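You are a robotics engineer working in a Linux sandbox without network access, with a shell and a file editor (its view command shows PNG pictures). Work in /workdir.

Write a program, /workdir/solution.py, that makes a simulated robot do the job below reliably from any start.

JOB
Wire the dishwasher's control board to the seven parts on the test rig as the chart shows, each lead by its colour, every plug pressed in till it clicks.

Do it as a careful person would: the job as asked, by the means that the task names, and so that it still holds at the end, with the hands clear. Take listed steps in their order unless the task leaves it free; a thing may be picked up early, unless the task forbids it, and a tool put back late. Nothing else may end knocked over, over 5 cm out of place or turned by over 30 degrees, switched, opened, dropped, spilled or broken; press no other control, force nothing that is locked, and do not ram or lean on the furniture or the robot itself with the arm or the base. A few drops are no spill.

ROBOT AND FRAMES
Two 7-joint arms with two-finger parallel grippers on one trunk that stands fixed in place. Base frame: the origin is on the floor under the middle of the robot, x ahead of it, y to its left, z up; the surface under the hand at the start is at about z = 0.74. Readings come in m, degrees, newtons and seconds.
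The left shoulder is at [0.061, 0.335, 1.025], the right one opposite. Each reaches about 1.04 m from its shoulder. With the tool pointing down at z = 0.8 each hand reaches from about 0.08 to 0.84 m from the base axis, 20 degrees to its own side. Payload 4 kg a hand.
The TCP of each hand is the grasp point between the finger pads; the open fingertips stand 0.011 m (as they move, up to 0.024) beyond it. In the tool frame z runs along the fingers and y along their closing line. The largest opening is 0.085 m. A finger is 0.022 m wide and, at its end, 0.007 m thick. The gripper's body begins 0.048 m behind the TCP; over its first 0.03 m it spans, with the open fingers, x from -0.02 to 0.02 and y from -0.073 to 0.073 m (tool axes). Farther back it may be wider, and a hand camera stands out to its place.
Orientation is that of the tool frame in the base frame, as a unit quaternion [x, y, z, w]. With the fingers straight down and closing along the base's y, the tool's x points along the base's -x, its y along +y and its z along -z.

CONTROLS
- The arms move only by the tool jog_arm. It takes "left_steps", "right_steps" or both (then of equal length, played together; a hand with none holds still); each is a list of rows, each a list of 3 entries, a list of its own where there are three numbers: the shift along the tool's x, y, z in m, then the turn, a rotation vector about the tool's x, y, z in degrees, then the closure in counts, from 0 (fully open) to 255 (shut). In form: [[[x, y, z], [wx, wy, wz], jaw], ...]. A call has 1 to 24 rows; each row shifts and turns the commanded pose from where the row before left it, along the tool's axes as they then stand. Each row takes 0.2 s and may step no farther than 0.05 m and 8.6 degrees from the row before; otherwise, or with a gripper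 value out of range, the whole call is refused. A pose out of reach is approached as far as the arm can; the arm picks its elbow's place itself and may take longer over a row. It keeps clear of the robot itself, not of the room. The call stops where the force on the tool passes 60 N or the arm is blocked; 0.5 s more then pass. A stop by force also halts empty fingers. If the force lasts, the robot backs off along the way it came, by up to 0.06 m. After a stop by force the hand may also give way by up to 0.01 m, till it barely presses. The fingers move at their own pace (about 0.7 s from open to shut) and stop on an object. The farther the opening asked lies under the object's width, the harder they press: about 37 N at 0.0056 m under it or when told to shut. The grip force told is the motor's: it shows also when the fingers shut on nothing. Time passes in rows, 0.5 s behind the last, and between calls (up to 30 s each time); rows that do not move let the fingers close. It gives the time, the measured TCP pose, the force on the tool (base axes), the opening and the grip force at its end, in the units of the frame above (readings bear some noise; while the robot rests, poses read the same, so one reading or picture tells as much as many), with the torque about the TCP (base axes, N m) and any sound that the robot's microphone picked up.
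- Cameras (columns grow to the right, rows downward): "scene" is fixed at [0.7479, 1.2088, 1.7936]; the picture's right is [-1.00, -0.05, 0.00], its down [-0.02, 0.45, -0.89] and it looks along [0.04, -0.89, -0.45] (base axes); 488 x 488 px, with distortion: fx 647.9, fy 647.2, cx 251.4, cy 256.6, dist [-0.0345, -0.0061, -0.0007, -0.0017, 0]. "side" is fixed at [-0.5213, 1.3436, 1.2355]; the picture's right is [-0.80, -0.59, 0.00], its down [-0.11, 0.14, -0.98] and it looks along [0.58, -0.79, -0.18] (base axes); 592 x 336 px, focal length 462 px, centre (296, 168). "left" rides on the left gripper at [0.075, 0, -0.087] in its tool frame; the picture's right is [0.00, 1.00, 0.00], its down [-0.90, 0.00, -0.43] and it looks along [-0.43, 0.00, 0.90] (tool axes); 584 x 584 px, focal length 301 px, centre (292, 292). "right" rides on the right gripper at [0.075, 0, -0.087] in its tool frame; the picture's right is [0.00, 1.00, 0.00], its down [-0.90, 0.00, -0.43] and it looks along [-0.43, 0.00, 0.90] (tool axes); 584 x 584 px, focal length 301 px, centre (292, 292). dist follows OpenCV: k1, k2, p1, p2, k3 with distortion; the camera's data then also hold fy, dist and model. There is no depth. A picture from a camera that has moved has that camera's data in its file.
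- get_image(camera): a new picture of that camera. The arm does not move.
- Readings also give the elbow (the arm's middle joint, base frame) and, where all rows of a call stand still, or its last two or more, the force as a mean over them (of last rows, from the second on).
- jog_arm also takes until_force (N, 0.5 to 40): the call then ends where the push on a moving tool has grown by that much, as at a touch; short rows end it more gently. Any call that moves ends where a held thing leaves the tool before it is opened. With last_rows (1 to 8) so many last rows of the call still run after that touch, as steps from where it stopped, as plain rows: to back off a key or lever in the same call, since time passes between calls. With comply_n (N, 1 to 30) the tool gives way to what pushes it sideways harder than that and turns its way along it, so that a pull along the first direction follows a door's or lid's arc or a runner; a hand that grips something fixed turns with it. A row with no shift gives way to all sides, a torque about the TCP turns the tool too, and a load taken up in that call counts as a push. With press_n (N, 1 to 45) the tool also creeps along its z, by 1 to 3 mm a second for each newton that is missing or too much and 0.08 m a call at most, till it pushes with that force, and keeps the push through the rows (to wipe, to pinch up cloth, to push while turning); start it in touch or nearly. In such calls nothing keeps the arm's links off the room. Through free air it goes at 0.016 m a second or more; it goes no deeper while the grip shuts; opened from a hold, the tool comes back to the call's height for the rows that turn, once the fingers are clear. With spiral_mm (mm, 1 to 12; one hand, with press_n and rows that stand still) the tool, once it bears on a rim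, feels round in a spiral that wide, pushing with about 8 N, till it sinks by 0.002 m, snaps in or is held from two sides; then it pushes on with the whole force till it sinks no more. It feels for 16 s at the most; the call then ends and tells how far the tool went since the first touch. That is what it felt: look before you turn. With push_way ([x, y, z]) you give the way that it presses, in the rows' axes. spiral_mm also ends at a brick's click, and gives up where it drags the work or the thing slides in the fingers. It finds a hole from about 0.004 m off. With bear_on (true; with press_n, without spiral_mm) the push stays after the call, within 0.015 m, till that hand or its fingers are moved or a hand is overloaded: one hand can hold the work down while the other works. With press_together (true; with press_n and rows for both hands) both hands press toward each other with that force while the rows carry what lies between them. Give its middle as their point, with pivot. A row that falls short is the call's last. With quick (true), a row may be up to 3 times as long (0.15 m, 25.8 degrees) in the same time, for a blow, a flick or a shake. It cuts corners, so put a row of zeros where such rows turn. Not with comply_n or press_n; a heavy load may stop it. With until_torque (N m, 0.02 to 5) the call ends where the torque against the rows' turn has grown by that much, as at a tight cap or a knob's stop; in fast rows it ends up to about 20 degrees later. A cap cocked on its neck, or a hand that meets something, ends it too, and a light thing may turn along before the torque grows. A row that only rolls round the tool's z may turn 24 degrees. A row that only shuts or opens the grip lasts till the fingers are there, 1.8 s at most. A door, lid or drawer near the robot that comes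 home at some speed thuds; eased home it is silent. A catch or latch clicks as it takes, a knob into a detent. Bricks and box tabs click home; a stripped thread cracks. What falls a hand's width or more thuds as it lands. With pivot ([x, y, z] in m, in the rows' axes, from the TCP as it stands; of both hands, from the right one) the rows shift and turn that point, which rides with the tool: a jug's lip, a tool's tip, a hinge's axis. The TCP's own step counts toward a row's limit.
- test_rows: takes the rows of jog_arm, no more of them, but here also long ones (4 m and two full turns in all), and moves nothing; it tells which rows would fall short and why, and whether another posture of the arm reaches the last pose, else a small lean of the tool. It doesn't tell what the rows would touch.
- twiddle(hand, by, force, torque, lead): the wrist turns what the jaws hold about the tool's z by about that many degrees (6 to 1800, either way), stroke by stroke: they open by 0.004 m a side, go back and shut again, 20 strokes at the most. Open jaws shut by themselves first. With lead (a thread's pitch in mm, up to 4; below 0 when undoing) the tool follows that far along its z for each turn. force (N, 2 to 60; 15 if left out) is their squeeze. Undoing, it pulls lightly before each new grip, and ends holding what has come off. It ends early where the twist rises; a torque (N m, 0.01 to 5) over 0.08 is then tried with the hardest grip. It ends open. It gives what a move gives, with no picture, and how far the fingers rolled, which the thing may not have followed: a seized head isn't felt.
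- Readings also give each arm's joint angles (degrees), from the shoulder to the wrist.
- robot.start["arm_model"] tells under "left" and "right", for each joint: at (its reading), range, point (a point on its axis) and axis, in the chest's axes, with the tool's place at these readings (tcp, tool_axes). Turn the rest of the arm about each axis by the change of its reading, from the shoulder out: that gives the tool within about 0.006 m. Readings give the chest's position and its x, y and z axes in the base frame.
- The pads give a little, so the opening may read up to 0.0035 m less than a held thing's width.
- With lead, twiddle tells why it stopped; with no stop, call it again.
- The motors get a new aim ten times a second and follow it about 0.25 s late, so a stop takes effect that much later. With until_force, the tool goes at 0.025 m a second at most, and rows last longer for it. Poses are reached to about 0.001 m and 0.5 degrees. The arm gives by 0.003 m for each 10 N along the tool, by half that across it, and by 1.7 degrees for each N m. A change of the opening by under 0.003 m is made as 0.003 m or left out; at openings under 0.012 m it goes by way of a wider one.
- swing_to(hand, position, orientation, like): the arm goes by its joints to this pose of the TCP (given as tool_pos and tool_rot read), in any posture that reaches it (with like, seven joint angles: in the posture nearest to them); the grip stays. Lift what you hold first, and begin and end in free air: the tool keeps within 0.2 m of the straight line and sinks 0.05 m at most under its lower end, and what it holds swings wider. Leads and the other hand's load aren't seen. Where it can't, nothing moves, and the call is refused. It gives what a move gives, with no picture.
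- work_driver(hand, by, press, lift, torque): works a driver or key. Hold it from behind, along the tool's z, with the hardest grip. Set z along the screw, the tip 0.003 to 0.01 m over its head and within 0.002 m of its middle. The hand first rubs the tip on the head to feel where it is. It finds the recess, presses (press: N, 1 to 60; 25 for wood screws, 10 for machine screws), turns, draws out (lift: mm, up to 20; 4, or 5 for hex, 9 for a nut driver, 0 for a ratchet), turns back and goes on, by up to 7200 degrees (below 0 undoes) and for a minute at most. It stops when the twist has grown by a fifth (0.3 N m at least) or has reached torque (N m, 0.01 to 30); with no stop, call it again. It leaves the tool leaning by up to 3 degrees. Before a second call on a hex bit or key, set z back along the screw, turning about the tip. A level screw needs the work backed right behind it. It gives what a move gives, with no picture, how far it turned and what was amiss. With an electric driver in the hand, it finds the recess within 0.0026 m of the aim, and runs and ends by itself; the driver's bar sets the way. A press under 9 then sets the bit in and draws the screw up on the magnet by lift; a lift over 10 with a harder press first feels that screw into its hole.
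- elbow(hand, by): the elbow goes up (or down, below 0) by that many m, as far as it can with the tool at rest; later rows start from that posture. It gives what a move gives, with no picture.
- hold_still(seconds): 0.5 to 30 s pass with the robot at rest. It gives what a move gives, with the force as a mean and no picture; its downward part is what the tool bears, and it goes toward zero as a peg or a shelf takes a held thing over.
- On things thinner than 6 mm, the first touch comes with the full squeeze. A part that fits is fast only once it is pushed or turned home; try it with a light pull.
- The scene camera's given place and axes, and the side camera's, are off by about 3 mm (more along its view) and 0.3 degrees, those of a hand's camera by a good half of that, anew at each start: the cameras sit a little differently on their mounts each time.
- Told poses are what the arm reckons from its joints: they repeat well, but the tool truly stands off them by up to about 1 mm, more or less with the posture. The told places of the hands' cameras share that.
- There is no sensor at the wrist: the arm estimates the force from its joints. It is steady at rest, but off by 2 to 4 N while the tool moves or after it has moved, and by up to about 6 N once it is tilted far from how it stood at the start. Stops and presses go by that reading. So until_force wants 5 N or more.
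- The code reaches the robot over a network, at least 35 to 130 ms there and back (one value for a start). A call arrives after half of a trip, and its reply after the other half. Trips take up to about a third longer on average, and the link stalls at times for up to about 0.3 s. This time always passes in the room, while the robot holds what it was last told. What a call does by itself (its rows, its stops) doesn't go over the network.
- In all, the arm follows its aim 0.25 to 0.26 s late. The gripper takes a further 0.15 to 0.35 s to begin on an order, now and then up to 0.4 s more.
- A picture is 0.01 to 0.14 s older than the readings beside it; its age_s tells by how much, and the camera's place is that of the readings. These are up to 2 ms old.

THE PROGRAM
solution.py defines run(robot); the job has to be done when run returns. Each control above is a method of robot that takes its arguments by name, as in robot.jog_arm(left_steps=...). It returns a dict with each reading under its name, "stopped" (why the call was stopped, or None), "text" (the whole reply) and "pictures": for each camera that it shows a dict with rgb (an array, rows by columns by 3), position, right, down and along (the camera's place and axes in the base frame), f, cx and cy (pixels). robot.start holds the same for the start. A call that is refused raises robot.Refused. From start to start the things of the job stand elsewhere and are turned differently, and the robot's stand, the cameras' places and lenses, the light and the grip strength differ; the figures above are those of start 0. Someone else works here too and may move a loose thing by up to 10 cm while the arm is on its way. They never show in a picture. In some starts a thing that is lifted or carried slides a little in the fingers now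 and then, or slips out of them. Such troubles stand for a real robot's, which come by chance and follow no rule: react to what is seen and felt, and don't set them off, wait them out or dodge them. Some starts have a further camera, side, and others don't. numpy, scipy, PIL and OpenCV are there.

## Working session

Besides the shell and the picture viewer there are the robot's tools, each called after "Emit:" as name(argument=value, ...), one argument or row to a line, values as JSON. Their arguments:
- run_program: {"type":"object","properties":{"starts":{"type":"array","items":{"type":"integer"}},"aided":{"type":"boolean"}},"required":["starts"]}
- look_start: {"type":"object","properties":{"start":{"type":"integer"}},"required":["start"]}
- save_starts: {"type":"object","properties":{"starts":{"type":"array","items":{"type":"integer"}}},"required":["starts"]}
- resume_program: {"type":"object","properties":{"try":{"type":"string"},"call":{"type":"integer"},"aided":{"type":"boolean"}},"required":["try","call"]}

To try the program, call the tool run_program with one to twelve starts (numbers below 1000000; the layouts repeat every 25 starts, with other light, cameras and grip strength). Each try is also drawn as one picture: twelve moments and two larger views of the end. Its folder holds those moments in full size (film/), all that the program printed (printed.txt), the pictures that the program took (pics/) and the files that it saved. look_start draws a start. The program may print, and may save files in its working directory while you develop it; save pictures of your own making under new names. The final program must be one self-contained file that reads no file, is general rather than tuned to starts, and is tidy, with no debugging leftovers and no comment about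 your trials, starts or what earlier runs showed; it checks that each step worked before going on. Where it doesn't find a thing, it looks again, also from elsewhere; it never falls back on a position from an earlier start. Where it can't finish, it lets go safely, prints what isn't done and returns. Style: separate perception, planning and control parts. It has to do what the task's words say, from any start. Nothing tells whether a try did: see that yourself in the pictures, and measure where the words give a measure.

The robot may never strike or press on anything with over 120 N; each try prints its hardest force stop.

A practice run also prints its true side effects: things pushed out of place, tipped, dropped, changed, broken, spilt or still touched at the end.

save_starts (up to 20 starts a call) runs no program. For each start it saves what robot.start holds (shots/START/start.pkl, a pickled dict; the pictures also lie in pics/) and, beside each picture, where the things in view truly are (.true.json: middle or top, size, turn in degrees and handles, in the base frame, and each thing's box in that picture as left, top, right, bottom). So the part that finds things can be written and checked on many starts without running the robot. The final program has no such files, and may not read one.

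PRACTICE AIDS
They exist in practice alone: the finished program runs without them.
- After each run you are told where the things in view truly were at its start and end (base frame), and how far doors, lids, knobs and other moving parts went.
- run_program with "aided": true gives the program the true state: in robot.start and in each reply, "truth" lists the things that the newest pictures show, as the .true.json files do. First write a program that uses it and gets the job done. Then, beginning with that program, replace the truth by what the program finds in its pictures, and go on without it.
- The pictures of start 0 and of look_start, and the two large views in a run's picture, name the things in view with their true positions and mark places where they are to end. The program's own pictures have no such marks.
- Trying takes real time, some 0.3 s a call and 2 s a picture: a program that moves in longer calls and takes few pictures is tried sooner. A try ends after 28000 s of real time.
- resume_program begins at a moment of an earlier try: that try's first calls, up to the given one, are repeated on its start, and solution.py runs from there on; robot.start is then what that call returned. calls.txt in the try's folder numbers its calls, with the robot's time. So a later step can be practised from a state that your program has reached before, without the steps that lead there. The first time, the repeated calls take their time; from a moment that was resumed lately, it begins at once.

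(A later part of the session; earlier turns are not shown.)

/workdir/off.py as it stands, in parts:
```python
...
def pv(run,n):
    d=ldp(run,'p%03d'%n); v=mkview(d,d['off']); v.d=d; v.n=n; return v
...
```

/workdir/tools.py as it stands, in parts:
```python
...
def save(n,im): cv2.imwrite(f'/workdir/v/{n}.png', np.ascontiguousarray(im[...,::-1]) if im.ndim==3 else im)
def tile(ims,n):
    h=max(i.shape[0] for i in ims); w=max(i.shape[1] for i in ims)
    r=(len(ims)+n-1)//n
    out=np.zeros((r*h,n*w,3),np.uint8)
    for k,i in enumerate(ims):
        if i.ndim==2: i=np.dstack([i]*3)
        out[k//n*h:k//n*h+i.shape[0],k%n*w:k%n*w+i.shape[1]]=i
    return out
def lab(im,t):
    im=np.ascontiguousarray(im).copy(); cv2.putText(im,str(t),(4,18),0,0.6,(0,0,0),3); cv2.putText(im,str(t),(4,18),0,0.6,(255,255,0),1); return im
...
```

```bash
cd /workdir && cat src/d_plan.py src/e_control.py src/f_task.py src/z_dev.py
```

```text
# ======================================================================================
# Planning
# ======================================================================================

OPEN, ROUND_BODY, ROUND_NOSE, SHUT = 0, 165, 185, 255       # closures
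BODY_GAP, NOSE_GAP = (0.0145, 0.0190), (0.0040, 0.0075)     # openings on a well held plug
UPRIGHT = turn(180 * X)                 # a plug's axes as it goes into a socket
SLANT = 33                              # of the right hand to a plug that it is to press in
WORKING = UPRIGHT @ turn(SLANT * Y)     # the right hand then; its camera looks straight down
CAMERA = Pose([0.075, 0, -0.087])       # in the tool frame
SHOULDER = {"left": np.array([0.061, 0.335, 1.025]), "right": np.array([0.061, -0.335, 1.025])}
WRIST, WRIST_REACH = 0.31, 0.712        # the wrist's distance behind the TCP, and its reach
LEFT_POSTURE = [-40, 66, -58, 93, 132, -58, -54]            # elbow out, forearm level
CRUISE = 0.96                           # a height at which fingertips clear the plugged leads
HANGING = Pose([0.047, -0.003, 0.244], turn(-3 * Y))       # a lead's free plug, from its upright one


def body_grasp(slant):
    """The right tool in a plug's frame, on the body's narrow sides, slant degrees off its length."""
    axes = turn(slant * Y)
    tips = -Z * (0.0025 + 0.011 * axes[0, 2]) + X * 0.004 * max(0, (slant - SLANT) / (90 - SLANT))
    return Pose(tips - TIP * axes[:, 2], axes)


def nose_grasp(droop):
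    """The left tool in a plug's frame, from the side, on the flats of the nose."""
    axes = turn(droop * -X) @ np.array([-Z, -X, Y]).T
    corner = 0.0015 * Z + (0.013 - 0.0003 * droop) * Y
    return Pose(corner - 0.011 * axes[:, 0] - TIP * axes[:, 2], axes)


def within_reach(pose, side, axis=None):
    """The tool pose, turned about its fingertips (and this axis) till the wrist can get there."""
    tips = pose.apply(TIP * Z)
    if axis is None:
        axis = unit(np.cross(Z, SHOULDER[side] - tips))
    for angle in range(36):
        R = turn(axis * angle) @ pose.R
        if np.linalg.norm(tips - (WRIST + TIP) * R[:, 2] - SHOULDER[side]) < WRIST_REACH:
            break
    return Pose(tips - TIP * R[:, 2], R)


def looking_from(place):
    """The right tool's pose that puts its camera at this place, looking down."""
    return within_reach(Pose(place, WORKING) @ CAMERA.inv(), "right")


def heading(pose):
    """How far the right tool is rolled from its working attitude, seen from above."""
    return np.degrees(np.arctan2(pose.R[0, 1], -pose.R[1, 1]))


def raised(pose, height):
    """The right tool's pose at this height at least, drawn in as far as the arm needs."""
    pose = pose.shifted(Z * max(0, height - pose.p[2]))
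    while np.linalg.norm(pose.apply(-WRIST * Z) - SHOULDER["right"]) > WRIST_REACH + 0.001:
        pose = pose.shifted(0.005 * unit((SHOULDER["right"] - pose.p) * [1, 1, 0]))
    return pose


def between(start, goal):
    return Pose((start.p + goal.p) / 2, start.R @ turn(rotvec(start.R.T @ goal.R) / 2))


def route(start, goal, height=CRUISE):
    """Up to the height, across, and down; the right wrist never rolls the back way round."""
    way = [raised(start, height), raised(goal, height)]
    if abs(heading(goal) - heading(start)) > 120:
        way.insert(1, Pose(between(*way).p, turn(Z * (heading(goal) + heading(start)) / 2) @ UPRIGHT @ turn(10 * Y)))
    return way + [goal]


def nearest_twin(plug, axes):
    """A plug is the same when turned half round its length: the frame nearer to these axes."""
    return plug if plug.R[:, 0] @ axes[:, 0] >= 0 else plug @ Pose(R=turn(180 * Z))


class Layout:
    """The places of the work, which follow the rig."""

    def __init__(self, rig):
        self.rig = rig
        self.tray_height = rig.p[2] - TRAY_BELOW_RIG
        beside = rig.p[1] + 0.24
        self.regrip = Pose([0.61, beside, 1.10], turn(27 * Y) @ UPRIGHT)
        self.dangle = Pose([0.60, beside, 1.125], UPRIGHT)
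        self.left_wait = Pose([0.61, beside + 0.13, 1.07], UPRIGHT) @ nose_grasp(0)

    def seat(self, socket):
        """A plug's frame when it is home in this socket."""
        return self.rig @ Pose(SOCKETS[socket], UPRIGHT)

    def off_rig(self, points):
        """Whether these points lie on the table, clear of the rig and of the chart behind it."""
        local = self.rig.inv().apply(points)
        return (np.abs(local[..., 1]) > np.where(local[..., 0] < 0.23, 0.2, 0.25)) & (points[..., 0] > 0.53)


# ======================================================================================
# Control
# ======================================================================================

class Trouble(Exception):
    """A step did not work."""


class Hand:
    """One arm's latest readings, the closure last asked of it, and the plug that it holds."""

    def __init__(self, side):
        self.side, self.jaw = side, OPEN
        self.held = None                    # the plug's frame in the tool frame
        self.camera_offset = np.zeros(3)

    def read(self, reply):
        side = self.side
        self.pose = Pose(reply[side + "_tool_pos"], Rotation.from_quat(reply[side + "_tool_rot"]).as_matrix())
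        self.gap = reply[side + "_finger_gap"]
        self.force = np.array(reply[side + "_wrist_force"])

    @property
    def plug(self):
        return self.pose @ self.held

    def placing(self, plug):
        """The tool pose that puts the held plug at this frame."""
        return plug @ self.held.inv()

    def grips(self, gaps):
        return gaps[0] < self.gap < gaps[1]


class Arms:
    """The robot's calls, in terms of poses in the base frame."""

    def __init__(self, robot):
        self.robot = robot
        self.left, self.right = self.hands = Hand("left"), Hand("right")
        self.note(robot.start)

    def note(self, reply):
        for hand in self.hands:
            hand.read(reply)
        self.reply = reply
        return reply

    @staticmethod
    def rows(ways, step, swivel):
        rows = {hand: [] for hand in ways}
        at = {hand: hand.pose for hand in ways}
        for goals in zip(*ways.values()):
            need = max(max(at[h].distance(g) / step, at[h].angle(g) / swivel) for h, g in zip(ways, goals))
            count = int(np.ceil(need - 1e-6))
            for hand, goal in zip(ways, goals):
                R = at[hand].R
                shift, twist = (goal.p - at[hand].p) / max(count, 1), rotvec(R.T @ goal.R) / max(count, 1)
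                for _ in range(count):
                    rows[hand].append([(R.T @ shift).tolist(), twist.tolist(), hand.jaw])
                    R = R @ turn(twist)
                at[hand] = goal
        return rows

    def move(self, ways, step=0.04, swivel=7.5, **options):
        """Takes each hand through its list of poses, in step with the other."""
        rows = self.rows(ways, step, swivel)
        for first in range(0, max(map(len, rows.values())), 24):
            steps = {hand.side + "_steps": its[first:first + 24] for hand, its in rows.items()}
            if self.note(self.robot.jog_arm(**steps, **options))["stopped"]:
                break
        return self.reply

    def go(self, ways, within=0.006, **pace):
        """As move, but makes up for what is missing at the end, and checks the arrival."""
        self.move(ways, **pace)
        for last in (False, False, True):
            amiss = {h: way[-1:] for h, way in ways.items()
                     if h.pose.distance(way[-1]) > within + 0.002 * last or h.pose.angle(way[-1]) > 1 + 250 * within + last}
            if not amiss:
                return
            if last or self.reply["stopped"]:
                raise Trouble(f"an arm did not arrive ({self.reply['stopped']})")
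            self.move(amiss, **pace)

    def swing(self, hand, pose, like):
        self.note(self.robot.swing_to(hand=hand.side, position=pose.p.tolist(), like=like,
                                      orientation=Rotation.from_matrix(pose.R).as_quat().tolist()))

    def stay(self, hand, rows=1, **options):
        steps = {hand.side + "_steps": [[[0, 0, 0], [0, 0, 0], hand.jaw]] * rows}
        return self.note(self.robot.jog_arm(**steps, **options))

    def grip(self, hand, jaw):
        hand.jaw = jaw
        self.stay(hand)

    def press(self, hand, way, force, **options):
        """Pushes along this base direction; tells whether something snapped."""
        reply = self.stay(hand, 6, press_n=force, push_way=(hand.pose.R.T @ way).tolist(), **options)
        return any("snap" in line or "click" in line for line in reply["text"].splitlines() if line.startswith("heard"))

    def picture(self, hand):
        return self.robot.get_image(camera=hand.side)["pictures"][hand.side]

    def view(self, hand, picture=None):
        return View(picture or self.picture(hand), hand.camera_offset, [(h.pose, h.gap) for h in self.hands])


# ======================================================================================
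# The job
# ======================================================================================

class Job:
    def __init__(self, robot):
        self.arms = Arms(robot)
        self.left, self.right = self.arms.hands
        self.seated = set()

    def prepare(self):
        """Brings the arms into their working postures, calibrates the cameras and finds the rig."""
        arms, left, right = self.arms, self.left, self.right
        first = arms.robot.start["pictures"]
        arms.swing(left, Pose([0.56, 0.1, 1.05], UPRIGHT @ nose_grasp(0).R), LEFT_POSTURE)
        left.camera_offset = camera_offset([first["left"], arms.picture(left)])
        arms.go({right: [Pose([0.5, -0.42, 1.08], turn(-100 * Z) @ UPRIGHT), looking_from([0.60, -0.39, 1.22])]}, swivel=8.4)
        picture = arms.picture(right)
        right.camera_offset = camera_offset([first["right"], picture])
        self.overview = arms.view(right, picture)
        rig, votes = spot_rig(self.overview)
        views = []
        for side in (0.06, -0.06):
            arms.go({right: [looking_from(rig.apply([0.02, side, 0.23]))]})
            views.append(arms.view(right))
        rig, contrast = fit_rig(views + [self.overview], rig, list(SOCKETS), [0.002, 0.002, 0.003, 0.6])
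        self.layout = Layout(rig)

    def find_lying(self, colour, view):
        height = self.layout.tray_height + 0.006
        found = [fit_plug([view], colour, guess, [0, 0.002, 0.002], [8, 0, 0])
                 for guess in spot_plugs(view, colour, height, self.layout.off_rig, 6 if colour == "black" else 3)]
        return [plug for plug, match in found if match > (0.75 if colour == "black" else 0.48) and match > 0.75 * max(m for _, m in found)]

    def pick(self, colour):
        arms, right = self.arms, self.right
        plugs = self.find_lying(colour, self.overview)
        if not plugs:
            arms.go({right: route(right.pose, looking_from([0.66, -0.66, 1.02]))})
            plugs = self.find_lying(colour, arms.view(right))
        plug = min(plugs, key=lambda p: p.p[0])
        right.jaw = ROUND_BODY
        grasp = within_reach(plug @ body_grasp(90), "right")
        arms.go({right: route(right.pose, grasp.along([0, 0, -0.06]))})
        view = arms.view(right)
        plug = min(self.find_lying(colour, view), key=plug.distance)
        grasp = within_reach(plug @ body_grasp(90), "right")
        grasp = grasp.shifted(Z * abs(grasp.R[2, 1]) * 0.012)
        arms.go({right: [grasp.along([0, 0, -0.02]), grasp]}, step=0.015, within=0.0015)
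        arms.grip(right, SHUT)
        if not right.grips(BODY_GAP):
            raise Trouble("the right hand missed the plug")
        held = right.pose.inv() @ plug
        right.held = Pose(held.p * [1, 0, 1], turn(Y * np.degrees(np.arctan2(held.R[0, 2], held.R[2, 2]))))

    def regrip(self, colour):
        arms, left, right, layout = self.arms, self.left, self.right, self.layout
        goal = right.placing(layout.regrip)
        arms.go({right: [right.pose.shifted(0.03 * Z)]}, step=0.015)
        left.jaw = ROUND_NOSE
        pinch = layout.regrip @ nose_grasp(20)
        way = [raised(right.pose, 0.9), raised(Pose(right.pose.p, between(right.pose, goal).R), 1.11), goal]
        arms.go({right: way, left: [layout.left_wait] * (len(way) - 1) + [pinch.along([0, 0, -0.04])]}, within=0.002)
        plug, match = fit_plug([arms.view(left), arms.view(right)], colour, right.plug, [0.002, 0.001, 0.002], [0, 4, 0])
        pinch = plug @ nose_grasp(20)
        arms.go({left: [pinch.along([0, 0, -0.02]), pinch]}, step=0.012, within=0.001)
        arms.grip(left, SHUT)
        if not left.grips(NOSE_GAP):
            raise Trouble("the left hand missed the nose")
        left.held = nose_grasp(20).inv()
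        arms.grip(right, ROUND_BODY)
        arms.go({right: [plug @ body_grasp(slant) for slant in (70, 50, SLANT)]}, within=0.001)
        self.hand_over()

    def hand_over(self):
        arms, left, right = self.arms, self.left, self.right
        arms.grip(right, SHUT)
        if not right.grips(BODY_GAP):
            raise Trouble("the right hand missed the plug")
        right.held = body_grasp(SLANT).inv()
        arms.grip(left, ROUND_NOSE)
        left.held = None

    def catch(self, colour):
        arms, left, right, layout = self.arms, self.left, self.right, self.layout
        plug = layout.dangle @ HANGING
        ready = Pose(plug.p, UPRIGHT) @ nose_grasp(0)
        arms.go({left: [left.pose.along([0, 0, -0.07]), ready.along([0, 0, -0.11]), ready.along([0, 0, -0.07])],
                 right: [right.pose, right.placing(layout.dangle), right.placing(layout.dangle)]})
        arms.grip(left, 150)
        view = arms.view(left)
        plug, match = max((fit_plug([view], colour, plug @ Pose(R=turn(yaw * Z)), [0.01, 0.01, 0.005], [2, 2, 8])
                           for yaw in (-20, 0, 20)), key=lambda fit: fit[1])
        ready = Pose(plug.p, UPRIGHT) @ nose_grasp(0)
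        arms.go({left: [ready.along([0, 0, -0.025])]}, step=0.02)
        plug, match = fit_plug([arms.view(left)], colour, plug, [0.003, 0.004, 0.002], [1.5, 1.5, 8])
        ready = Pose(plug.p, UPRIGHT) @ nose_grasp(0)
        arms.go({left: [ready]}, step=0.012, within=0.001)
        arms.grip(left, SHUT)
        if not left.grips(NOSE_GAP):
            raise Trouble("the left hand missed the nose")
        left.held = nose_grasp(0).inv()

    def carry_both(self, socket):
        arms, left, right = self.arms, self.left, self.right
        seat = self.layout.seat(socket)
        hover = within_reach(left.placing(Pose(seat.p + [-0.09, 0.105, 0.15], UPRIGHT)), "left", Z)
        above = right.placing(seat.shifted(0.06 * Z))
        arms.go({left: [left.pose.shifted(0.1 * Z), hover.shifted(0.05 * Z), hover],
                 right: [right.pose.shifted([0, -0.09, -0.04]), above.shifted(0.1 * Z), above]})

    def plug_in(self, colour, socket):
        arms, right = self.arms, self.right
        seat = self.layout.seat(socket)
        arms.go({right: [right.placing(seat.shifted(0.03 * Z))]})
        view = arms.view(right)
        fit_plug([view], colour, right.plug, [0.002, 0.001, 0.001], [0, 4, 0])
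        fit_rig([view], self.layout.rig, [s for s in SOCKETS if s not in self.seated], [0.002, 0.002, 1e-6, 0.3])
        arms.go({right: [right.placing(seat.shifted(0.013 * Z))]}, step=0.01, within=0.0008)
        snapped = arms.press(right, -Z, 35, spiral_mm=4)
        if not snapped:
            snapped = arms.press(right, -Z, 45)
        for _ in range(3):
            if right.force[2] > 6:
                arms.move({right: [right.pose.shifted(Z * 0.0002 * right.force[2])]}, step=0.004)
        if not snapped:
            raise Trouble(f"no click at {socket}")
        self.seated.add(socket)
        arms.grip(right, ROUND_BODY)
        right.held = None
        arms.move({right: [right.pose.along([0, 0, -0.05])]}, step=0.02)

    def take(self, colour):
        arms, left, right = self.arms, self.left, self.right
        ready = (left.plug @ body_grasp(SLANT)).along([0, 0, -0.05])
        arms.go({right: [ready.shifted(Y * (right.pose.p[1] - ready.p[1])), ready]})
        plug, match = fit_plug([arms.view(left), arms.view(right)], colour, left.plug, [0.001, 0.003, 0.002], [5, 0, 0])
        grasp = plug @ body_grasp(SLANT)
        arms.go({right: [grasp.along([0, 0, -0.025]), grasp]}, step=0.015, within=0.001)
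        self.hand_over()
        arms.move({left: [left.pose.along([0, 0, -0.05])]}, step=0.025)

    def wire(self, colour):
        arms, left, right = self.arms, self.left, self.right
        board, part = CHART[colour]
        self.pick(colour)
        self.regrip(colour)
        self.catch(colour)
        self.carry_both(part)
        self.plug_in(colour, part)
        self.take(colour)
        seat = self.layout.seat(board)
        arms.go({left: [left.pose.along([0, 0, -0.08]).shifted(0.05 * Z), self.layout.left_wait],
                 right: [right.pose, right.placing(seat.shifted(0.09 * Z))]})
        self.plug_in(colour, board)


def run(robot):
    job = Job(robot)
    job.prepare()
    for colour in CHART:
        job.wire(colour)
    job.arms.go({job.right: route(job.right.pose, looking_from([0.60, -0.39, 1.15]))})
    job.arms.view(job.right)


# ---- development logging (not part of the final program)
import pickle, builtins, traceback, time as _time
np.set_printoptions(precision=3, suppress=True, linewidth=250)
_LOG=[None]; _S={'n':0,'step':'','colour':'','truth':None}
def log(*a):
    if _LOG[0] is None: _LOG[0]=open('log.txt','w')
    builtins.print(*a,file=_LOG[0],flush=True)
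def snd(rep): return ' | '.join([l for l in rep['text'].split('\n') if l and l!='taken' and not l.startswith(('left_','right_','chest','time_s','head','left joints','right joints'))])[:300]
def _wrap(cls,name,after):
    f=getattr(cls,name)
    def g(self,*a,**k):
        r=f(self,*a,**k); after(self,r,*a,**k); return r
    setattr(cls,name,g)
def _mm(v): return (np.asarray(v)*1e3).round(1)
def _mv(s,r,ways,*a,**k):
    for h,w in ways.items():
        log('   mv',h.side[0],w[-1].p.round(3),'err',_mm(h.pose.p-w[-1].p),round(h.pose.angle(w[-1]),1),'q',np.array(r[h.side+'_joint angles']).astype(int),'f',h.force,'gap',h.gap,'t',r['time_s'],'c',_S['calls'](),snd(r))
_wrap(Arms,'move',_mv)
def _st(s,r,h,*a,**k):
    log('   stay',h.side[0],h.jaw,{x:k[x] for x in k if x!='push_way'},'gap',h.gap,'fl',s.left.force,'fr',s.right.force,'plug',_mm(h.plug.p) if h.held is not None else '','t',r['time_s'],'c',_S['calls'](),snd(r))
_wrap(Arms,'stay',_st)
def _picture(s,hand):
    rep=s.robot.get_image(camera=hand.side); _S['n']+=1; _S['truth']=rep.get('truth')
    d={k:v for k,v in s.reply.items() if k.startswith(('left_','right_','time'))}
    d.update(truth=rep.get('truth'),off={h.side:h.camera_offset for h in s.hands},held={h.side:None if h.held is None else (h.held.p,h.held.R) for h in s.hands},step=_S['step'],colour=_S['colour'])
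    d['pictures']={k:dict(v,rgb=cv2.imencode('.png',v['rgb'])[1]) for k,v in rep['pictures'].items()}
    pickle.dump(d,open('p%03d.pkl'%_S['n'],'wb')); log('   pic',_S['n'],hand.side[0])
    return rep['pictures'][hand.side]
Arms.picture=_picture
_view=Arms.view
def _v(s,*a,**k):
    v=_view(s,*a,**k); v.n=_S['n']; return v
Arms.view=_v
_fit_plug=fit_plug; _FITS=[]
def fit_plug(views,colour,guess,*a,**k):
    P,m=_fit_plug(views,colour,guess,*a,**k)
    T=[t for t in _S['truth'] or [] if t['name']==colour+' harness plug']; tx=''
    if T:
        t=min(T,key=lambda t:np.linalg.norm(P.apply([0,0,-.0072])-t['centre'])); tx='vs truth %s tilt %s yaw %s'%(_mm(P.apply([0,0,-.0072])-t['centre']),t.get('tilt'),t.get('yaw'))
    D=guess.inv()@P
    if m>0.45 or _S['step']!='pick': log('   fit',[v.n for v in views],'%.2f'%m,_mm(P.p),'d',_mm(D.p),rotvec(D.R).round(0),tx)
    _FITS.append(dict(step=_S['step'],colour=colour,views=[v.n for v in views],guess=(guess.p,guess.R),fit=(P.p,P.R),m=m,args=(a,k))); pickle.dump(_FITS,open('fits.pkl','wb'))
    return P,m
_fit_rig=fit_rig
def fit_rig(views,rig,names,*a,**k):
    r,c=_fit_rig(views,rig,names,*a,**k); log('   rig',_mm(r.p),'d',_mm(r.p-rig.p),rotvec(r.R)[2].round(2),c.round(1)); return r,c
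def _step(name):
    f=getattr(Job,name)
    def g(self,*a,**k):
        _S['step']=name
        if a and isinstance(a[0],str) and a[0] in CHART: _S['colour']=a[0]
        log('==',name,*[x for x in a if isinstance(x,str)],'t',self.arms.reply['time_s'],'call',_S['calls'](),'wall',int(_time.time()-_S['t0']))
        pickle.dump(dict(seated=getattr(self,'seated',None)),open('state.pkl','wb'))
        try: return f(self,*a,**k)
        except Trouble as e: log('!! TROUBLE',name,e); raise
    setattr(Job,name,g)
for _n in 'prepare pick regrip catch carry_both plug_in take unplug fetch check finish relay'.split():
    if hasattr(Job,_n): _step(_n)
class _Counted:
    def __init__(s,r): s.r=r; s.n=0; s.start=r.start; s.Refused=r.Refused
    def __getattr__(s,k):
        f=getattr(s.r,k)
        def g(**kw): s.n+=1; return f(**kw)
        return g
_run=run
def run(robot):
    r=_Counted(robot); _S['calls']=lambda:r.n; _S['t0']=_time.time()
    try: _run(r)
    except Exception: log(traceback.format_exc()); builtins.print(traceback.format_exc()[-200:])
    log('END wall',int(_time.time()-_S['t0']))
```

```bash
cd /workdir && cat tools.py off.py && ls runs && ls runs/011_start1 | head -80 && cat runs/011_start1/log.txt | cut -c1-220 | tail -60
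```

```text
import pickle, numpy as np, cv2, json
def st(i): return pickle.load(open(f'/workdir/shots/{i}/start.pkl','rb'))
def save(n,im): cv2.imwrite(f'/workdir/v/{n}.png', np.ascontiguousarray(im[...,::-1]) if im.ndim==3 else im)
def tile(ims,n):
    h=max(i.shape[0] for i in ims); w=max(i.shape[1] for i in ims)
    r=(len(ims)+n-1)//n
    out=np.zeros((r*h,n*w,3),np.uint8)
    for k,i in enumerate(ims):
        if i.ndim==2: i=np.dstack([i]*3)
        out[k//n*h:k//n*h+i.shape[0],k%n*w:k%n*w+i.shape[1]]=i
    return out
def lab(im,t):
    im=np.ascontiguousarray(im).copy(); cv2.putText(im,str(t),(4,18),0,0.6,(0,0,0),3); cv2.putText(im,str(t),(4,18),0,0.6,(255,255,0),1); return im
def ld(run,n): return pickle.load(open(f'/workdir/runs/{run}/{n}.pkl','rb'))
def pic(run,n):
    d=ld(run,n); return list(d['pictures'].values())[0]
def up(im,k): return cv2.resize(np.ascontiguousarray(im),None,fx=k,fy=k,interpolation=cv2.INTER_CUBIC)
def proj(c,P):
    P=np.asarray(P,float); d=P-c['position']; z=d@c['along']
    x,y=d@c['right']/z,d@c['down']/z
    if 'dist' in c and c['dist'] is not None:
        k=c['dist']; r2=x*x+y*y
        if c.get('model','radial')=='radial':
            s=1+k[0]*r2+k[1]*r2**2+k[4]*r2**3
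            x,y=x*s+2*k[2]*x*y+k[3]*(r2+2*x*x),y*s+k[2]*(r2+2*y*y)+2*k[3]*x*y
    return np.stack([c['cx']+c['f']*x,c['cy']+c.get('fy',c['f'])*y],-1)
def ray(c,uv):
    uv=np.asarray(uv,float)
    d=c['along']+(uv[...,:1]-c['cx'])/c['f']*c['right']+(uv[...,1:]-c['cy'])/c['f']*c['down']
    return d/np.linalg.norm(d,axis=-1,keepdims=True)
def onz(c,uv,z):
    d=ray(c,uv); return c['position']+d*((z-c['position'][2])/d[...,2:])
def tri(obs):
    A=0;b=0
    for c,uv in obs:
        d=ray(c,uv); M=np.eye(3)-np.outer(d,d); A=A+M; b=b+M@c['position']
    P=np.linalg.solve(A,b); return P,[np.round(proj(c,P)-uv,1).tolist() for c,uv in obs]
def ldp(run,n):
    d=ld(run,n)
    for k,v in d['pictures'].items():
        if v['rgb'].ndim<3: v['rgb']=cv2.imdecode(v['rgb'],1)
    return d
def picp(run,n,cam=None):
    d=ldp(run,n)['pictures']; return d[cam] if cam else list(d.values())[0]
# offline helpers
from tools import *
import time
for _f in ('a_base','b_model','c_percept','d_plan'): exec(open(f'/workdir/src/{_f}.py').read())
np.set_printoptions(precision=2,suppress=True,linewidth=200)
def hp(d,s): return Pose(d[s+'_tool_pos'],Rotation.from_quat(d[s+'_tool_rot']).as_matrix())
def mkview(d,off,cam=None):
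    cam=cam or list(d['pictures'])[0]
    return View(d['pictures'][cam],off[cam],[(hp(d,s),d[s+'_finger_gap']) for s in ('left','right')])
def calib(run):
    s=ldp(run,'start')['pictures']
    return {'right':camera_offset([s['right'],picp(run,'ov')]),'left':camera_offset([s['left'],picp(run,'l0')])}
def draw(v,poses,k=4,half=40,col=(0,255,255),at=None):
    c=v.project((at or poses[0]).apply(BODY[0])); M=np.array([[k,0,(half-c[0])*k],[0,k,(half-c[1])*k]])
    im=cv2.warpAffine((v.rgb*255).astype(np.uint8),M,(2*half*k,2*half*k),flags=cv2.INTER_CUBIC)
    for j,P in enumerate(poses):
        for m,h in (BODY,NOSE):
            C=np.array([[a,b,c_] for a in(-1,1) for b in(-1,1) for c_ in(-1,1)])*h+m
            uv=v.project(P.apply(C))@M[:,:2].T+M[:,2]
            cv2.polylines(im,[cv2.convexHull((uv*16).astype(np.int32))],True,[col,(255,0,255),(255,255,255)][j%3],1,cv2.LINE_AA,4)
    return im
def pv(run,n):
    d=ldp(run,'p%03d'%n); v=mkview(d,d['off']); v.d=d; v.n=n; return v
def fits(run): return pickle.load(open(f'/workdir/runs/{run}/fits.pkl','rb'))
def tr(v,col,P):
    T=[t for t in v.d['truth'] or [] if t['name']==col+' harness plug']
    if not T: return None
    return min(T,key=lambda t:np.linalg.norm(P.apply([0,0,-.0072])-t['centre']))
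003_start0
004_start0
005_start0
006_start0
007_start0
007_start2
007_start3
007_start4
008_start2
009_start0
009_start1
009_start11
009_start16
009_start19
009_start22
009_start24
009_start5
009_start6
009_start9
010_start0
010_start1
010_start24
011_start0
011_start1
011_start24
011_start7
calls.txt
film
film.png
fits.pkl
log.txt
p001.pkl
p002.pkl
p003.pkl
p004.pkl
p005.pkl
p006.pkl
p007.pkl
p008.pkl
p009.pkl
p010.pkl
p011.pkl
p012.pkl
p013.pkl
p014.pkl
p015.pkl
p016.pkl
p017.pkl
p018.pkl
p019.pkl
p020.pkl
p021.pkl
p022.pkl
p023.pkl
p024.pkl
p025.pkl
p026.pkl
p027.pkl
p028.pkl
p029.pkl
p030.pkl
p031.pkl
pics
printed.txt
solution.py
state.pkl
== plug_in black dry fan t 227.5 call 127 wall 425
   mv r [ 0.762 -0.497  0.834] err [ 0.2 -0.1 -0.1] 0.2 q [ -8  50  17  80 -55  28  62] f [ 0.3  0.7 -3.2] gap 0.0168 t 228.4 c 128 
   pic 28 r
   fit [28] 0.49 [ 774.4 -496.4  804.7] d [-1.3 -0.2  0. ] [-0. -4.  0.] 
   rig [ 590.7 -380.1  780.8] d [-6.8  0.9 -0. ] 2.56 [0.  0.  0.  0.  0.  0.  0.  0.  0.  0.3]
   mv r [ 0.762 -0.497  0.817] err [-0.4  0.1 -0.9] 0.2 q [ -9  51  15  81 -56  25  64] f [ 1.  -0.2 -0.3] gap 0.0168 t 229.7 c 130 
   mv r [ 0.762 -0.497  0.817] err [-0.3  0.2  0.7] 0.5 q [ -9  51  14  82 -57  24  66] f [ 1.4 -0.2 -1.5] gap 0.0168 t 230.5 c 131 
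   stay r 255 {'press_n': 35, 'spiral_mm': 4} gap 0.0168 fl [-4.1 -0.8  0. ] fr [-0.7  0.1  0.3] plug [ 776.1 -498.4  773.6] t 237.1 c 132 the right tool went since the first touch: [-0.0011, -0.0022, -0.0101] | heard: s
   stay r 165 {} gap 0.03 fl [-3.9 -0.5  0.1] fr [-0.1  0.  -2.4] plug [ 776.8 -498.1  772.6] t 238.5 c 133 
   mv r [ 0.732 -0.499  0.841] err [-0.8 -0.6  0.3] 0.1 q [-17  45   3  91 -61  16  76] f [ 1.1 -0.4 -1.9] gap 0.03 t 239.7 c 134 
== take black t 239.7 call 134 wall 456
   mv r [ 0.644 -0.399  0.995] err [ 0.8 -0.4 -0.1] 0.2 q [  0  22  19  98 -37  35  52] f [ 0.2 -1.9 -2.4] gap 0.03 t 241.9 c 135 
   pic 29 l
   pic 30 r
   fit [29, 30] 0.36 [ 684.3 -390.6  923.5] d [ 0.1 -1.3  0.2] [-1.  0.  0.] 
   mv r [ 0.671 -0.392  0.953] err [0.5 0.3 0.6] 0.3 q [  0  28  15  98 -41  28  55] f [-0.1 -0.3 -1.2] gap 0.03 t 243.7 c 138 
   stay r 255 {} gap 0.0176 fl [-2.4 -2.1 -1.3] fr [ 0.1  1.1 -1. ] plug  t 244.9 c 139 
   stay l 185 {} gap 0.0229 fl [-3.4 -0.3 -0.3] fr [ 0.4 -0.5 -1.6] plug [ 684.5 -391.3  924.2] t 246.1 c 140 
   mv l [ 0.673 -0.331  0.912] err [ 0.4 -0.2  0.3] 0.2 q [ 16  89 -54  47 107 -32 -39] f [-3.2  0.2 -2. ] gap 0.0229 t 247.1 c 141 
   mv l [0.61  0.    1.058] err [1.3 0.1 0.1] 0.1 q [-23  64 -51  82 122 -56 -53] f [-1.1 -1.8 -0.9] gap 0.0229 t 249.9 c 142 
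   mv r [ 0.584 -0.381  0.9  ] err [-0.6 -0.2  0.3] 0.4 q [ -6  23   3 118 -53   8  61] f [ 2.1 -0.6 -2.7] gap 0.0172 t 249.9 c 142 
== plug_in black J4 t 249.9 call 142 wall 478
   mv r [ 0.584 -0.381  0.84 ] err [1.  0.4 0. ] 0.2 q [-28  35 -27 121 -51 -11  65] f [ 1.4 -1.3 -0.3] gap 0.0172 t 251.1 c 143 
   pic 31 r
   fit [31] 0.50 [ 597.8 -380.6  810.8] d [-0.8 -0.   0.1] [ 0.  1. -0.] 
   rig [ 597.4 -381.8  780.9] d [-0.2 -0.8 -0. ] 1.46 [ 0.6 -0.1  0.7  0.7  0.7  0.7  0.7  0.7  0.1]
   mv r [ 0.584 -0.381  0.823] err [-0.4  0.7 -0.4] 0.2 q [-31  39 -31 122 -49 -16  65] f [ 0.8 -0.9 -0.8] gap 0.0172 t 252.4 c 145 
   mv r [ 0.584 -0.381  0.823] err [-0.2 -0.3  0.8] 0.3 q [-30  38 -30 121 -50 -15  65] f [ 0.6 -1.1 -2.8] gap 0.0172 t 253.2 c 146 
   mv r [ 0.584 -0.381  0.823] err [-0.  -0.1 -0.3] 0.3 q [-31  39 -30 121 -49 -15  65] f [ 0.9 -0.9 -2.3] gap 0.0172 t 254.0 c 147 
   stay r 255 {'press_n': 35, 'spiral_mm': 4} gap 0.0168 fl [-1.7 -1.6 -0.9] fr [ 1.7  0.  -0.1] plug [ 598.3 -382.7  781.8] t 262.3 c 148 the right tool went since the first touch: [-0.0013, -0.0006, -0.0085] | heard: s
   stay r 165 {} gap 0.03 fl [-1.7 -1.5 -0.8] fr [ 0.6 -0.1 -1.8] plug [ 598.4 -382.7  782.3] t 263.6 c 149 
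   mv r [ 0.555 -0.383  0.851] err [-0.7  0.  -0.1] 0.1 q [-36  34 -36 128 -43 -19  58] f [ 2.3  0.7 -1.1] gap 0.03 t 264.8 c 150 
== pick yellow t 264.8 call 150 wall 514
   fit [2] 0.79 [574.8 -61.5 750.9] d [-0.   1.2  2.1] [-2. -0.  0.] vs truth [0.8 1.7 0.9] tilt 90 yaw -106.0
   fit [2] 0.77 [612.4 -66.6 750.9] d [0.  1.  3.2] [-2.  0. -0.] vs truth [0.4 2.6 0.9] tilt 90 yaw -96.0
   mv r [ 0.577 -0.048  0.831] err [ 8.7 -3.  69.5] 6.4 q [29 41  6 72 -8 60 60] f [ -2.1 -15.2  24.7] gap 0.03 t 269.8 c 151 right hand out of reach, approached as far as the arm can: row 18 (row 18: the arm would meet 
   mv r [ 0.577 -0.048  0.831] err [ 3.2 -2.8 31.1] 3.7 q [30 44  6 74 -6 57 59] f [ -1.6 -12.6  31. ] gap 0.03 t 270.8 c 152 right hand out of reach, approached as far as the arm can: row 2 (row 2: the arm would meet th
   mv r [ 0.577 -0.048  0.831] err [ 2.6 -0.7 30.7] 5.1 q [30 44  5 75 -7 55 59] f [ 1.3 -0.4  0.5] gap 0.03 t 272.0 c 153 right hand out of reach, approached as far as the arm can: row 1 (row 1: the arm would meet the o
!! TROUBLE pick an arm did not arrive (stopped in row 1 (left hand): the arm was blocked (hand on the other arm); the commanded pose is now the measured one)
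Traceback (most recent call last):
  File "solution.py", line 826, in run
    try: _run(r)
         ~~~~^^^
  File "solution.py", line 754, in run
    job.wire(colour)
    ~~~~~~~~^^^^^^^^
  File "solution.py", line 738, in wire
    self.pick(colour)
    ~~~~~~~~~^^^^^^^^
  File "solution.py", line 812, in g
    try: return f(self,*a,**k)
                ~^^^^^^^^^^^^^
  File "solution.py", line 636, in pick
    arms.go({right: route(right.pose, grasp.along([0, 0, -0.06]))})
    ~~~~~~~^^^^^^^^^^^^^^^^^^^^^^^^^^^^^^^^^^^^^^^^^^^^^^^^^^^^^^^^
  File "solution.py", line 566, in go
    raise Trouble(f"an arm did not arrive ({self.reply['stopped']})")
<run_path>.Trouble: an arm did not arrive (stopped in row 1 (left hand): the arm was blocked (hand on the other arm); the commanded pose is now the measured one)

END wall 520
```

View /workdir/runs/011_start1/film.png

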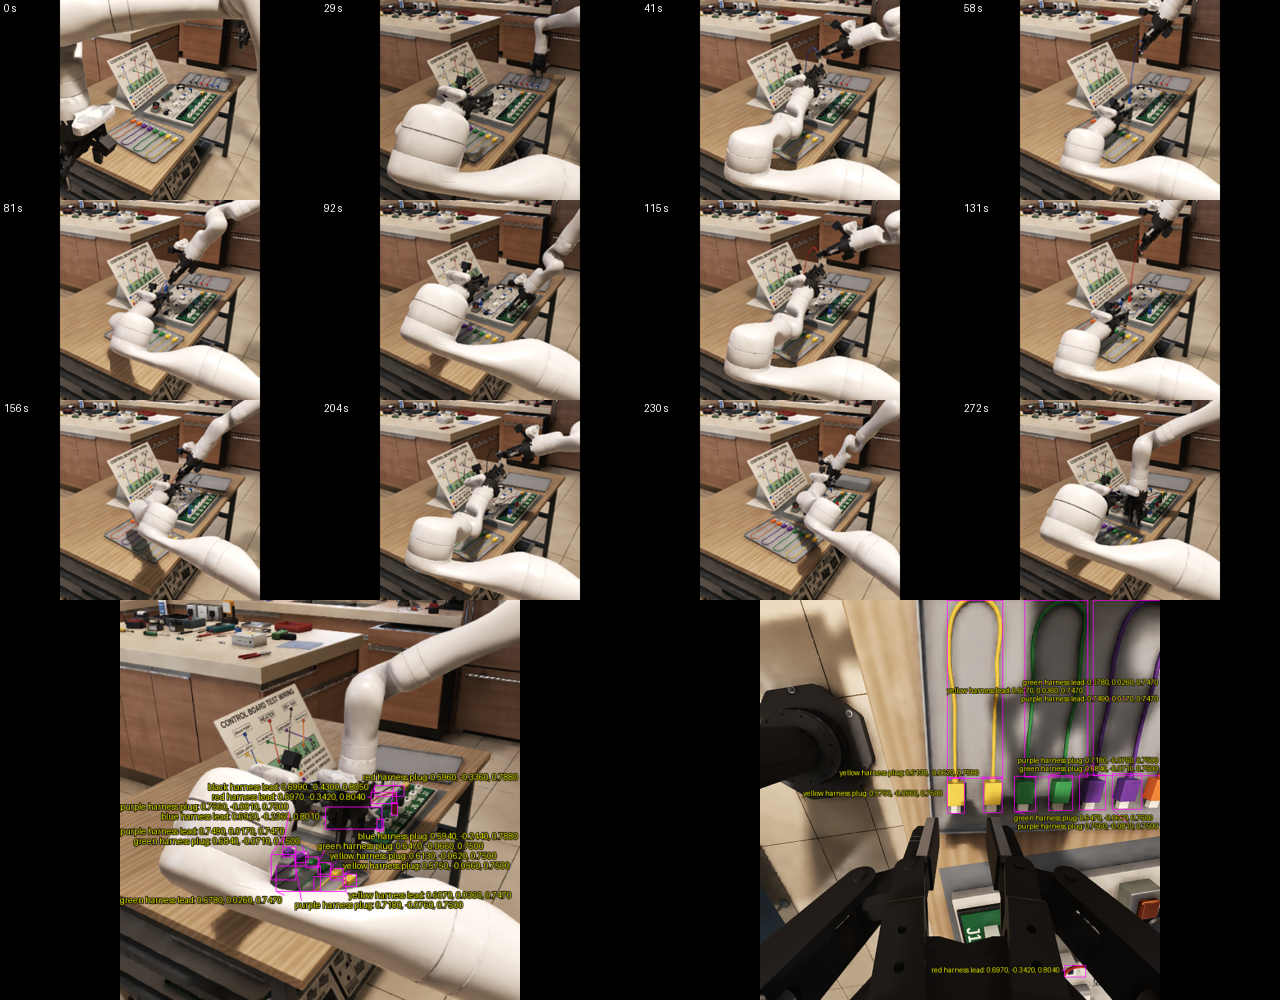

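```bash
cd /workdir && ls runs/011_start1/film && grep -v "^   mv" runs/011_start1/log.txt | cut -c1-200 | head -75
```

```text
00_0s.png
01_29s.png
02_41s.png
03_58s.png
04_81s.png
05_92s.png
06_115s.png
07_131s.png
08_156s.png
09_204s.png
10_230s.png
11_272s.png
== prepare t 0.0 call 0 wall 0
   pic 1 l
   pic 2 r
   pic 3 r
   pic 4 r
   rig [ 597.6 -381.   780.9] d [-0.9 -2.   0.9] 1.49 [0.5 0.5 0.6 0.6 0.6 0.6 0.6 0.6 0.6 0.6 0.6 0.6 0.6 0.6]
== pick blue t 24.4 call 8 wall 24
   fit [2] 0.64 [ 651.3 -676.2  750.9] d [-0.  -1.7  2.3] [ 3.  0. -0.] vs truth [1.2 1.7 0.9] tilt 90 yaw -84.0
   fit [2] 0.59 [ 613.4 -680.6  750.9] d [ 0. -1. -2.] [ 2. -0.  0.] vs truth [1.3 2.3 0.9] tilt 90 yaw -82.0
   pic 5 r
   fit [5] 0.92 [ 649.9 -678.8  750.9] d [-0.  -1.8 -0.3] [ 2. -0.  0.] vs truth [-0.1 -0.9  0.9] tilt 90 yaw -84.0
   fit [5] 0.83 [ 612.4 -683.5  750.9] d [-0.  -2.2 -1.1] [ 2. -0.  0.] vs truth [ 0.4 -0.6  0.9] tilt 90 yaw -82.0
   stay r 255 {} gap 0.0172 fl [-4.4  1.2 -2. ] fr [ 1.  -0.3  0.1] plug  t 33.5 c 13 
== regrip blue t 33.5 call 13 wall 34
   pic 6 l
   pic 7 r
   fit [6, 7] 0.62 [ 611.9 -141.3 1100. ] d [ 0.8 -0.2  0.5] [ 0. -2. -0.] vs truth [0.3 0.7 0.3] tilt 29 yaw 0.0
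   stay l 255 {} gap 0.0061 fl [-4.1 -1.4 -1.9] fr [-0.9 -1.4 -2.6] plug  t 44.5 c 19 
   stay r 165 {} gap 0.03 fl [-4.7 -1.3 -2. ] fr [-0.2 -1.5 -2.4] plug [ 611.3 -141.5 1100.9] t 46.5 c 20 
   stay r 255 {} gap 0.0168 fl [-3.6 -0.4 -1.6] fr [ 1.  -1.7 -0.2] plug [ 602.3 -141.2 1109.9] t 51.0 c 22 
   stay l 185 {} gap 0.0229 fl [-3.7 -1.  -1.6] fr [ 0.8 -1.2 -0.3] plug [ 611.9 -141.  1100.5] t 52.4 c 23 
== catch blue t 52.4 call 23 wall 75
   stay l 150 {} gap 0.0349 fl [-3.1 -1.4 -1. ] fr [ 1.2 -0.2 -2. ] plug  t 56.4 c 25 
   pic 8 l
   fit [8] 1.07 [ 649.9 -132.9  880.6] d [ 4.5 -3.9  0.2] [1. 0. 1.] vs truth [ 0.2 -1.  -0.2] tilt 4 yaw -160.0
   fit [8] 1.06 [ 649.9 -132.7  880.7] d [ 2.9 -5.3  0.1] [  1.   1. -19.] vs truth [ 0.2 -0.8 -0.1] tilt 4 yaw -160.0
   fit [8] 0.90 [ 649.3 -137.2  878.9] d [ 2.  -1.6  2. ] [ 2. -0. -3.] vs truth [-0.3 -5.4 -1.9] tilt 4 yaw -160.0
   pic 9 l
   fit [9] 1.06 [ 647.6 -131.7  880.6] d [-1.8 -1.8  0.1] [ 0.  1. -0.] vs truth [-0.2  0.1  0.8] tilt 5 yaw -160.0
   stay l 255 {} gap 0.0061 fl [-3.6 -0.7 -2. ] fr [ 1.1 -0.5 -1.9] plug  t 60.9 c 30 
== carry_both drain pump t 60.9 call 30 wall 94
== plug_in blue drain pump t 63.9 call 31 wall 102
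   pic 10 r
   fit [10] 0.45 [ 769.8 -255.8  805.4] d [-0.2 -0.9 -0.2] [-0. -0. -0.] vs truth [0.8 1.2 0.6] tilt 0 yaw 1.0
   rig [ 597.1 -380.8  780.9] d [-0.4  0.2  0. ] 0.86 [ 0.   0.   0.   0.   0.   0.   0.   0.   0.   0.   0.  -0.1  0.7  0. ]
   stay r 255 {'press_n': 35, 'spiral_mm': 4} gap 0.0168 fl [-3.  -0.9 -0.8] fr [0.1 0.8 1.2] plug [ 771.1 -258.3  774.3] t 76.1 c 37 the right tool went since the first touch: [-0.0027, -0.0009, -0.0
   stay r 165 {} gap 0.03 fl [-3.  -1.  -0.9] fr [-0.2 -3.2 -0.3] plug [ 770.5 -258.7  773.1] t 77.3 c 38 
== take blue t 78.7 call 39 wall 139
   pic 11 l
   pic 12 r
   fit [11, 12] 0.77 [ 679.5 -152.6  924. ] d [-0.2  0.5  0.6] [ 4. -0.  0.] vs truth [ 0.5 -0.1  0.2] tilt 4 yaw 180.0
   stay r 255 {} gap 0.0168 fl [-2.6 -0.9 -1.2] fr [ 1.   0.1 -0.8] plug  t 84.8 c 45 
   stay l 185 {} gap 0.0229 fl [-2.8 -0.6 -1. ] fr [ 0.9 -0.2 -0.9] plug [ 679.6 -152.2  924.7] t 86.0 c 46 
== plug_in blue J1 t 89.2 call 48 wall 155
   pic 13 r
   fit [13] 0.48 [ 594.5 -241.7  811.2] d [-0.4 -1.2  0.3] [-0. -3. -0.] vs truth [-0.2  1.3  1.4] tilt 0 yaw -179.0
   rig [ 596.6 -381.4  780.9] d [-0.9 -0.4 -0. ] 1.49 [-0.3  0.7  0.7  0.7  0.   0.   0.   0.7  0.7  0.   0.   0.6  0. ]
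   stay r 255 {'press_n': 35, 'spiral_mm': 4} gap 0.0168 fl [-2.7  0.6 -0.7] fr [3.3 1.1 0.1] plug [ 594.7 -244.2  780.7] t 96.7 c 54 the right tool went since the first touch: [0.0, -0.0011, -0.0091]
   stay r 165 {} gap 0.03 fl [-2.9  0.5 -0.7] fr [1.3 1.5 0. ] plug [ 594.7 -244.2  780.6] t 97.9 c 55 
== pick red t 99.1 call 56 wall 175
   fit [2] 0.84 [ 722.3 -667.5  750.9] d [-0.  -2.1 -1.1] [ 3.  0. -0.] vs truth [1.1 1.3 0.9] tilt 90 yaw -81.0
   fit [2] 0.73 [ 685.  -672.3  750.9] d [-0.  -2.7 -2. ] [ 4.  0. -0.] vs truth [0.8 1.6 0.9] tilt 90 yaw -78.0
   pic 14 r
   fit [14] 0.93 [ 684.  -674.   750.9] d [ 0.  -1.7 -1.5] [ 2. -0. -0.] vs truth [-0.1 -0.1  0.9] tilt 90 yaw -78.0
   fit [14] 0.92 [ 721.8 -669.4  750.9] d [-0.  -2.   1.1] [ 3.  0. -0.] vs truth [ 0.6 -0.5  0.9] tilt 90 yaw -81.0
   stay r 255 {} gap 0.0172 fl [-2.3  0.1 -1. ] fr [-0.5 -0.4 -0.3] plug  t 107.6 c 60 
== regrip red t 107.6 call 60 wall 182
   pic 15 l
   pic 16 r
   fit [15, 16] 0.53 [ 611.  -141.3 1099.4] d [ 1.4 -0.5  0.5] [-0. -1.  0.] vs truth [ 0.4  0.7 -0.2] tilt 27 yaw -2.0
   stay l 255 {} gap 0.0061 fl [-3.7 -0.4 -1.4] fr [ 0.3 -0.6 -3.9] plug  t 119.0 c 67 
   stay r 165 {} gap 0.03 fl [-3.  -0.2 -1.7] fr [-1.  -0.2 -2.9] plug [ 609.9 -141.8 1100.7] t 120.2 c 68 
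   stay r 255 {} gap 0.0168 fl [-3.   0.5 -1.9] fr [-0.8 -1.2  0.6] plug [ 601.4 -141.3 1110.1] t 124.7 c 70 
   stay l 185 {} gap 0.0229 fl [-3.1  0.2 -1.9] fr [-0.5 -0.7 -0.4] plug [ 611.2 -141.  1100. ] t 125.9 c 71 
== catch red t 125.9 call 71 wall 218
   stay l 150 {} gap 0.0349 fl [-2.6 -1.3 -1.7] fr [ 0.6 -0.3 -2.8] plug  t 131.1 c 73 
   pic 17 l
   fit [17] 1.04 [ 648.7 -133.4  886.6] d [ 2.9 -3.9 -5.6] [0. 1. 4.] vs truth [ 0.  -0.5 -0.2] tilt 5 yaw -164.0
   fit [17] 1.03 [ 648.7 -131.5  887.1] d [ 1.3 -6.5 -6.2] [  1.   0. -15.] vs truth [-0.   1.4  0.3] tilt 5 yaw -164.0
   fit [17] 0.91 [ 647.9 -135.7  885.7] d [-0.1 -2.4 -4.7] [ 1. -0. -6.] vs truth [-0.7 -2.8 -1.1] tilt 5 yaw -164.0
   pic 18 l
   fit [18] 1.01 [ 647.8 -132.8  886.7] d [-0.7 -0.8 -0. ] [ 0.  1. -2.] vs truth [ 0.   0.1 -0.1] tilt 5 yaw -163.0
   stay l 255 {} gap 0.0057 fl [-3.1 -1.7 -1.1] fr [ 0.5 -0.3 -2.7] plug  t 136.1 c 79 
== carry_both heater t 136.1 call 79 wall 234
== plug_in red heater t 139.3 call 80 wall 242
```

```bash
cd /workdir && python3 -c "
from off import *
ims=[lab((pv('011_start1',n).rgb*255).astype(np.uint8),n) for n in (22,28,30,31)]
save('a',tile(ims,2))
"; grep -n "black" runs/011_start0/log.txt | head; grep -v "^   mv" runs/011_start0/log.txt | cut -c1-200 | tail -32
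```

```text
152:== pick black t 178.6 call 101 wall 337
164:== regrip black t 188.7 call 107 wall 352
181:== catch black t 207.9 call 121 wall 395
   stay l 255 {} gap 0.006 fl [3.2 1.9 3.9] fr [3.9 0.7 1.7] plug  t 199.6 c 115 
   stay r 165 {} gap 0.03 fl [3.5 1.6 2.5] fr [2.8 0.2 3. ] plug [ 610.3 -145.6 1099.6] t 200.8 c 116 
   stay r 255 {} gap 0.0173 fl [3.1 1.5 2.3] fr [-1.4  1.2  0.6] plug [ 601.7 -146.6 1103.5] t 206.8 c 120 
   stay l 185 {} gap 0.0228 fl [3.  1.7 2.3] fr [-1.3  1.   0.6] plug [ 610.2 -146.5 1099.8] t 207.9 c 121 
== catch black t 207.9 call 121 wall 395
   stay l 150 {} gap 0.0348 fl [3.  0.9 0.8] fr [1.2 0.  1.3] plug  t 212.9 c 123 
   pic 26 l
   fit [26] 1.05 [ 637.3 -161.5  886.5] d [-15.7  14.   -5. ] [ 1. -0. -9.] 
   fit [26] 1.04 [ 637.4 -159.8  886.9] d [-9.9 16.8 -5.4] [  1.  -1. -27.] 
   fit [26] 1.00 [ 637.2 -157.2  887.2] d [-4.6 16.8 -5.7] [ 2. -0.  7.] 
   pic 27 l
   fit [27] 0.95 [ 637.3 -164.5  886.5] d [-1.5  2.6  0. ] [ 1.  0. -7.] 
   stay l 255 {} gap 0.0115 fl [4.1 1.5 1.3] fr [ 1.2 -0.1  1.3] plug  t 217.0 c 128 
!! TROUBLE catch the left hand missed the nose
Traceback (most recent call last):
  File "solution.py", line 826, in run
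    try: _run(r)
         ~~~~^^^
  File "solution.py", line 754, in run
    job.wire(colour)
    ~~~~~~~~^^^^^^^^
  File "solution.py", line 740, in wire
    self.catch(colour)
    ~~~~~~~~~~^^^^^^^^
  File "solution.py", line 812, in g
    try: return f(self,*a,**k)
                ~^^^^^^^^^^^^^
  File "solution.py", line 693, in catch
    raise Trouble("the left hand missed the nose")
<run_path>.Trouble: the left hand missed the nose

END wall 412
```

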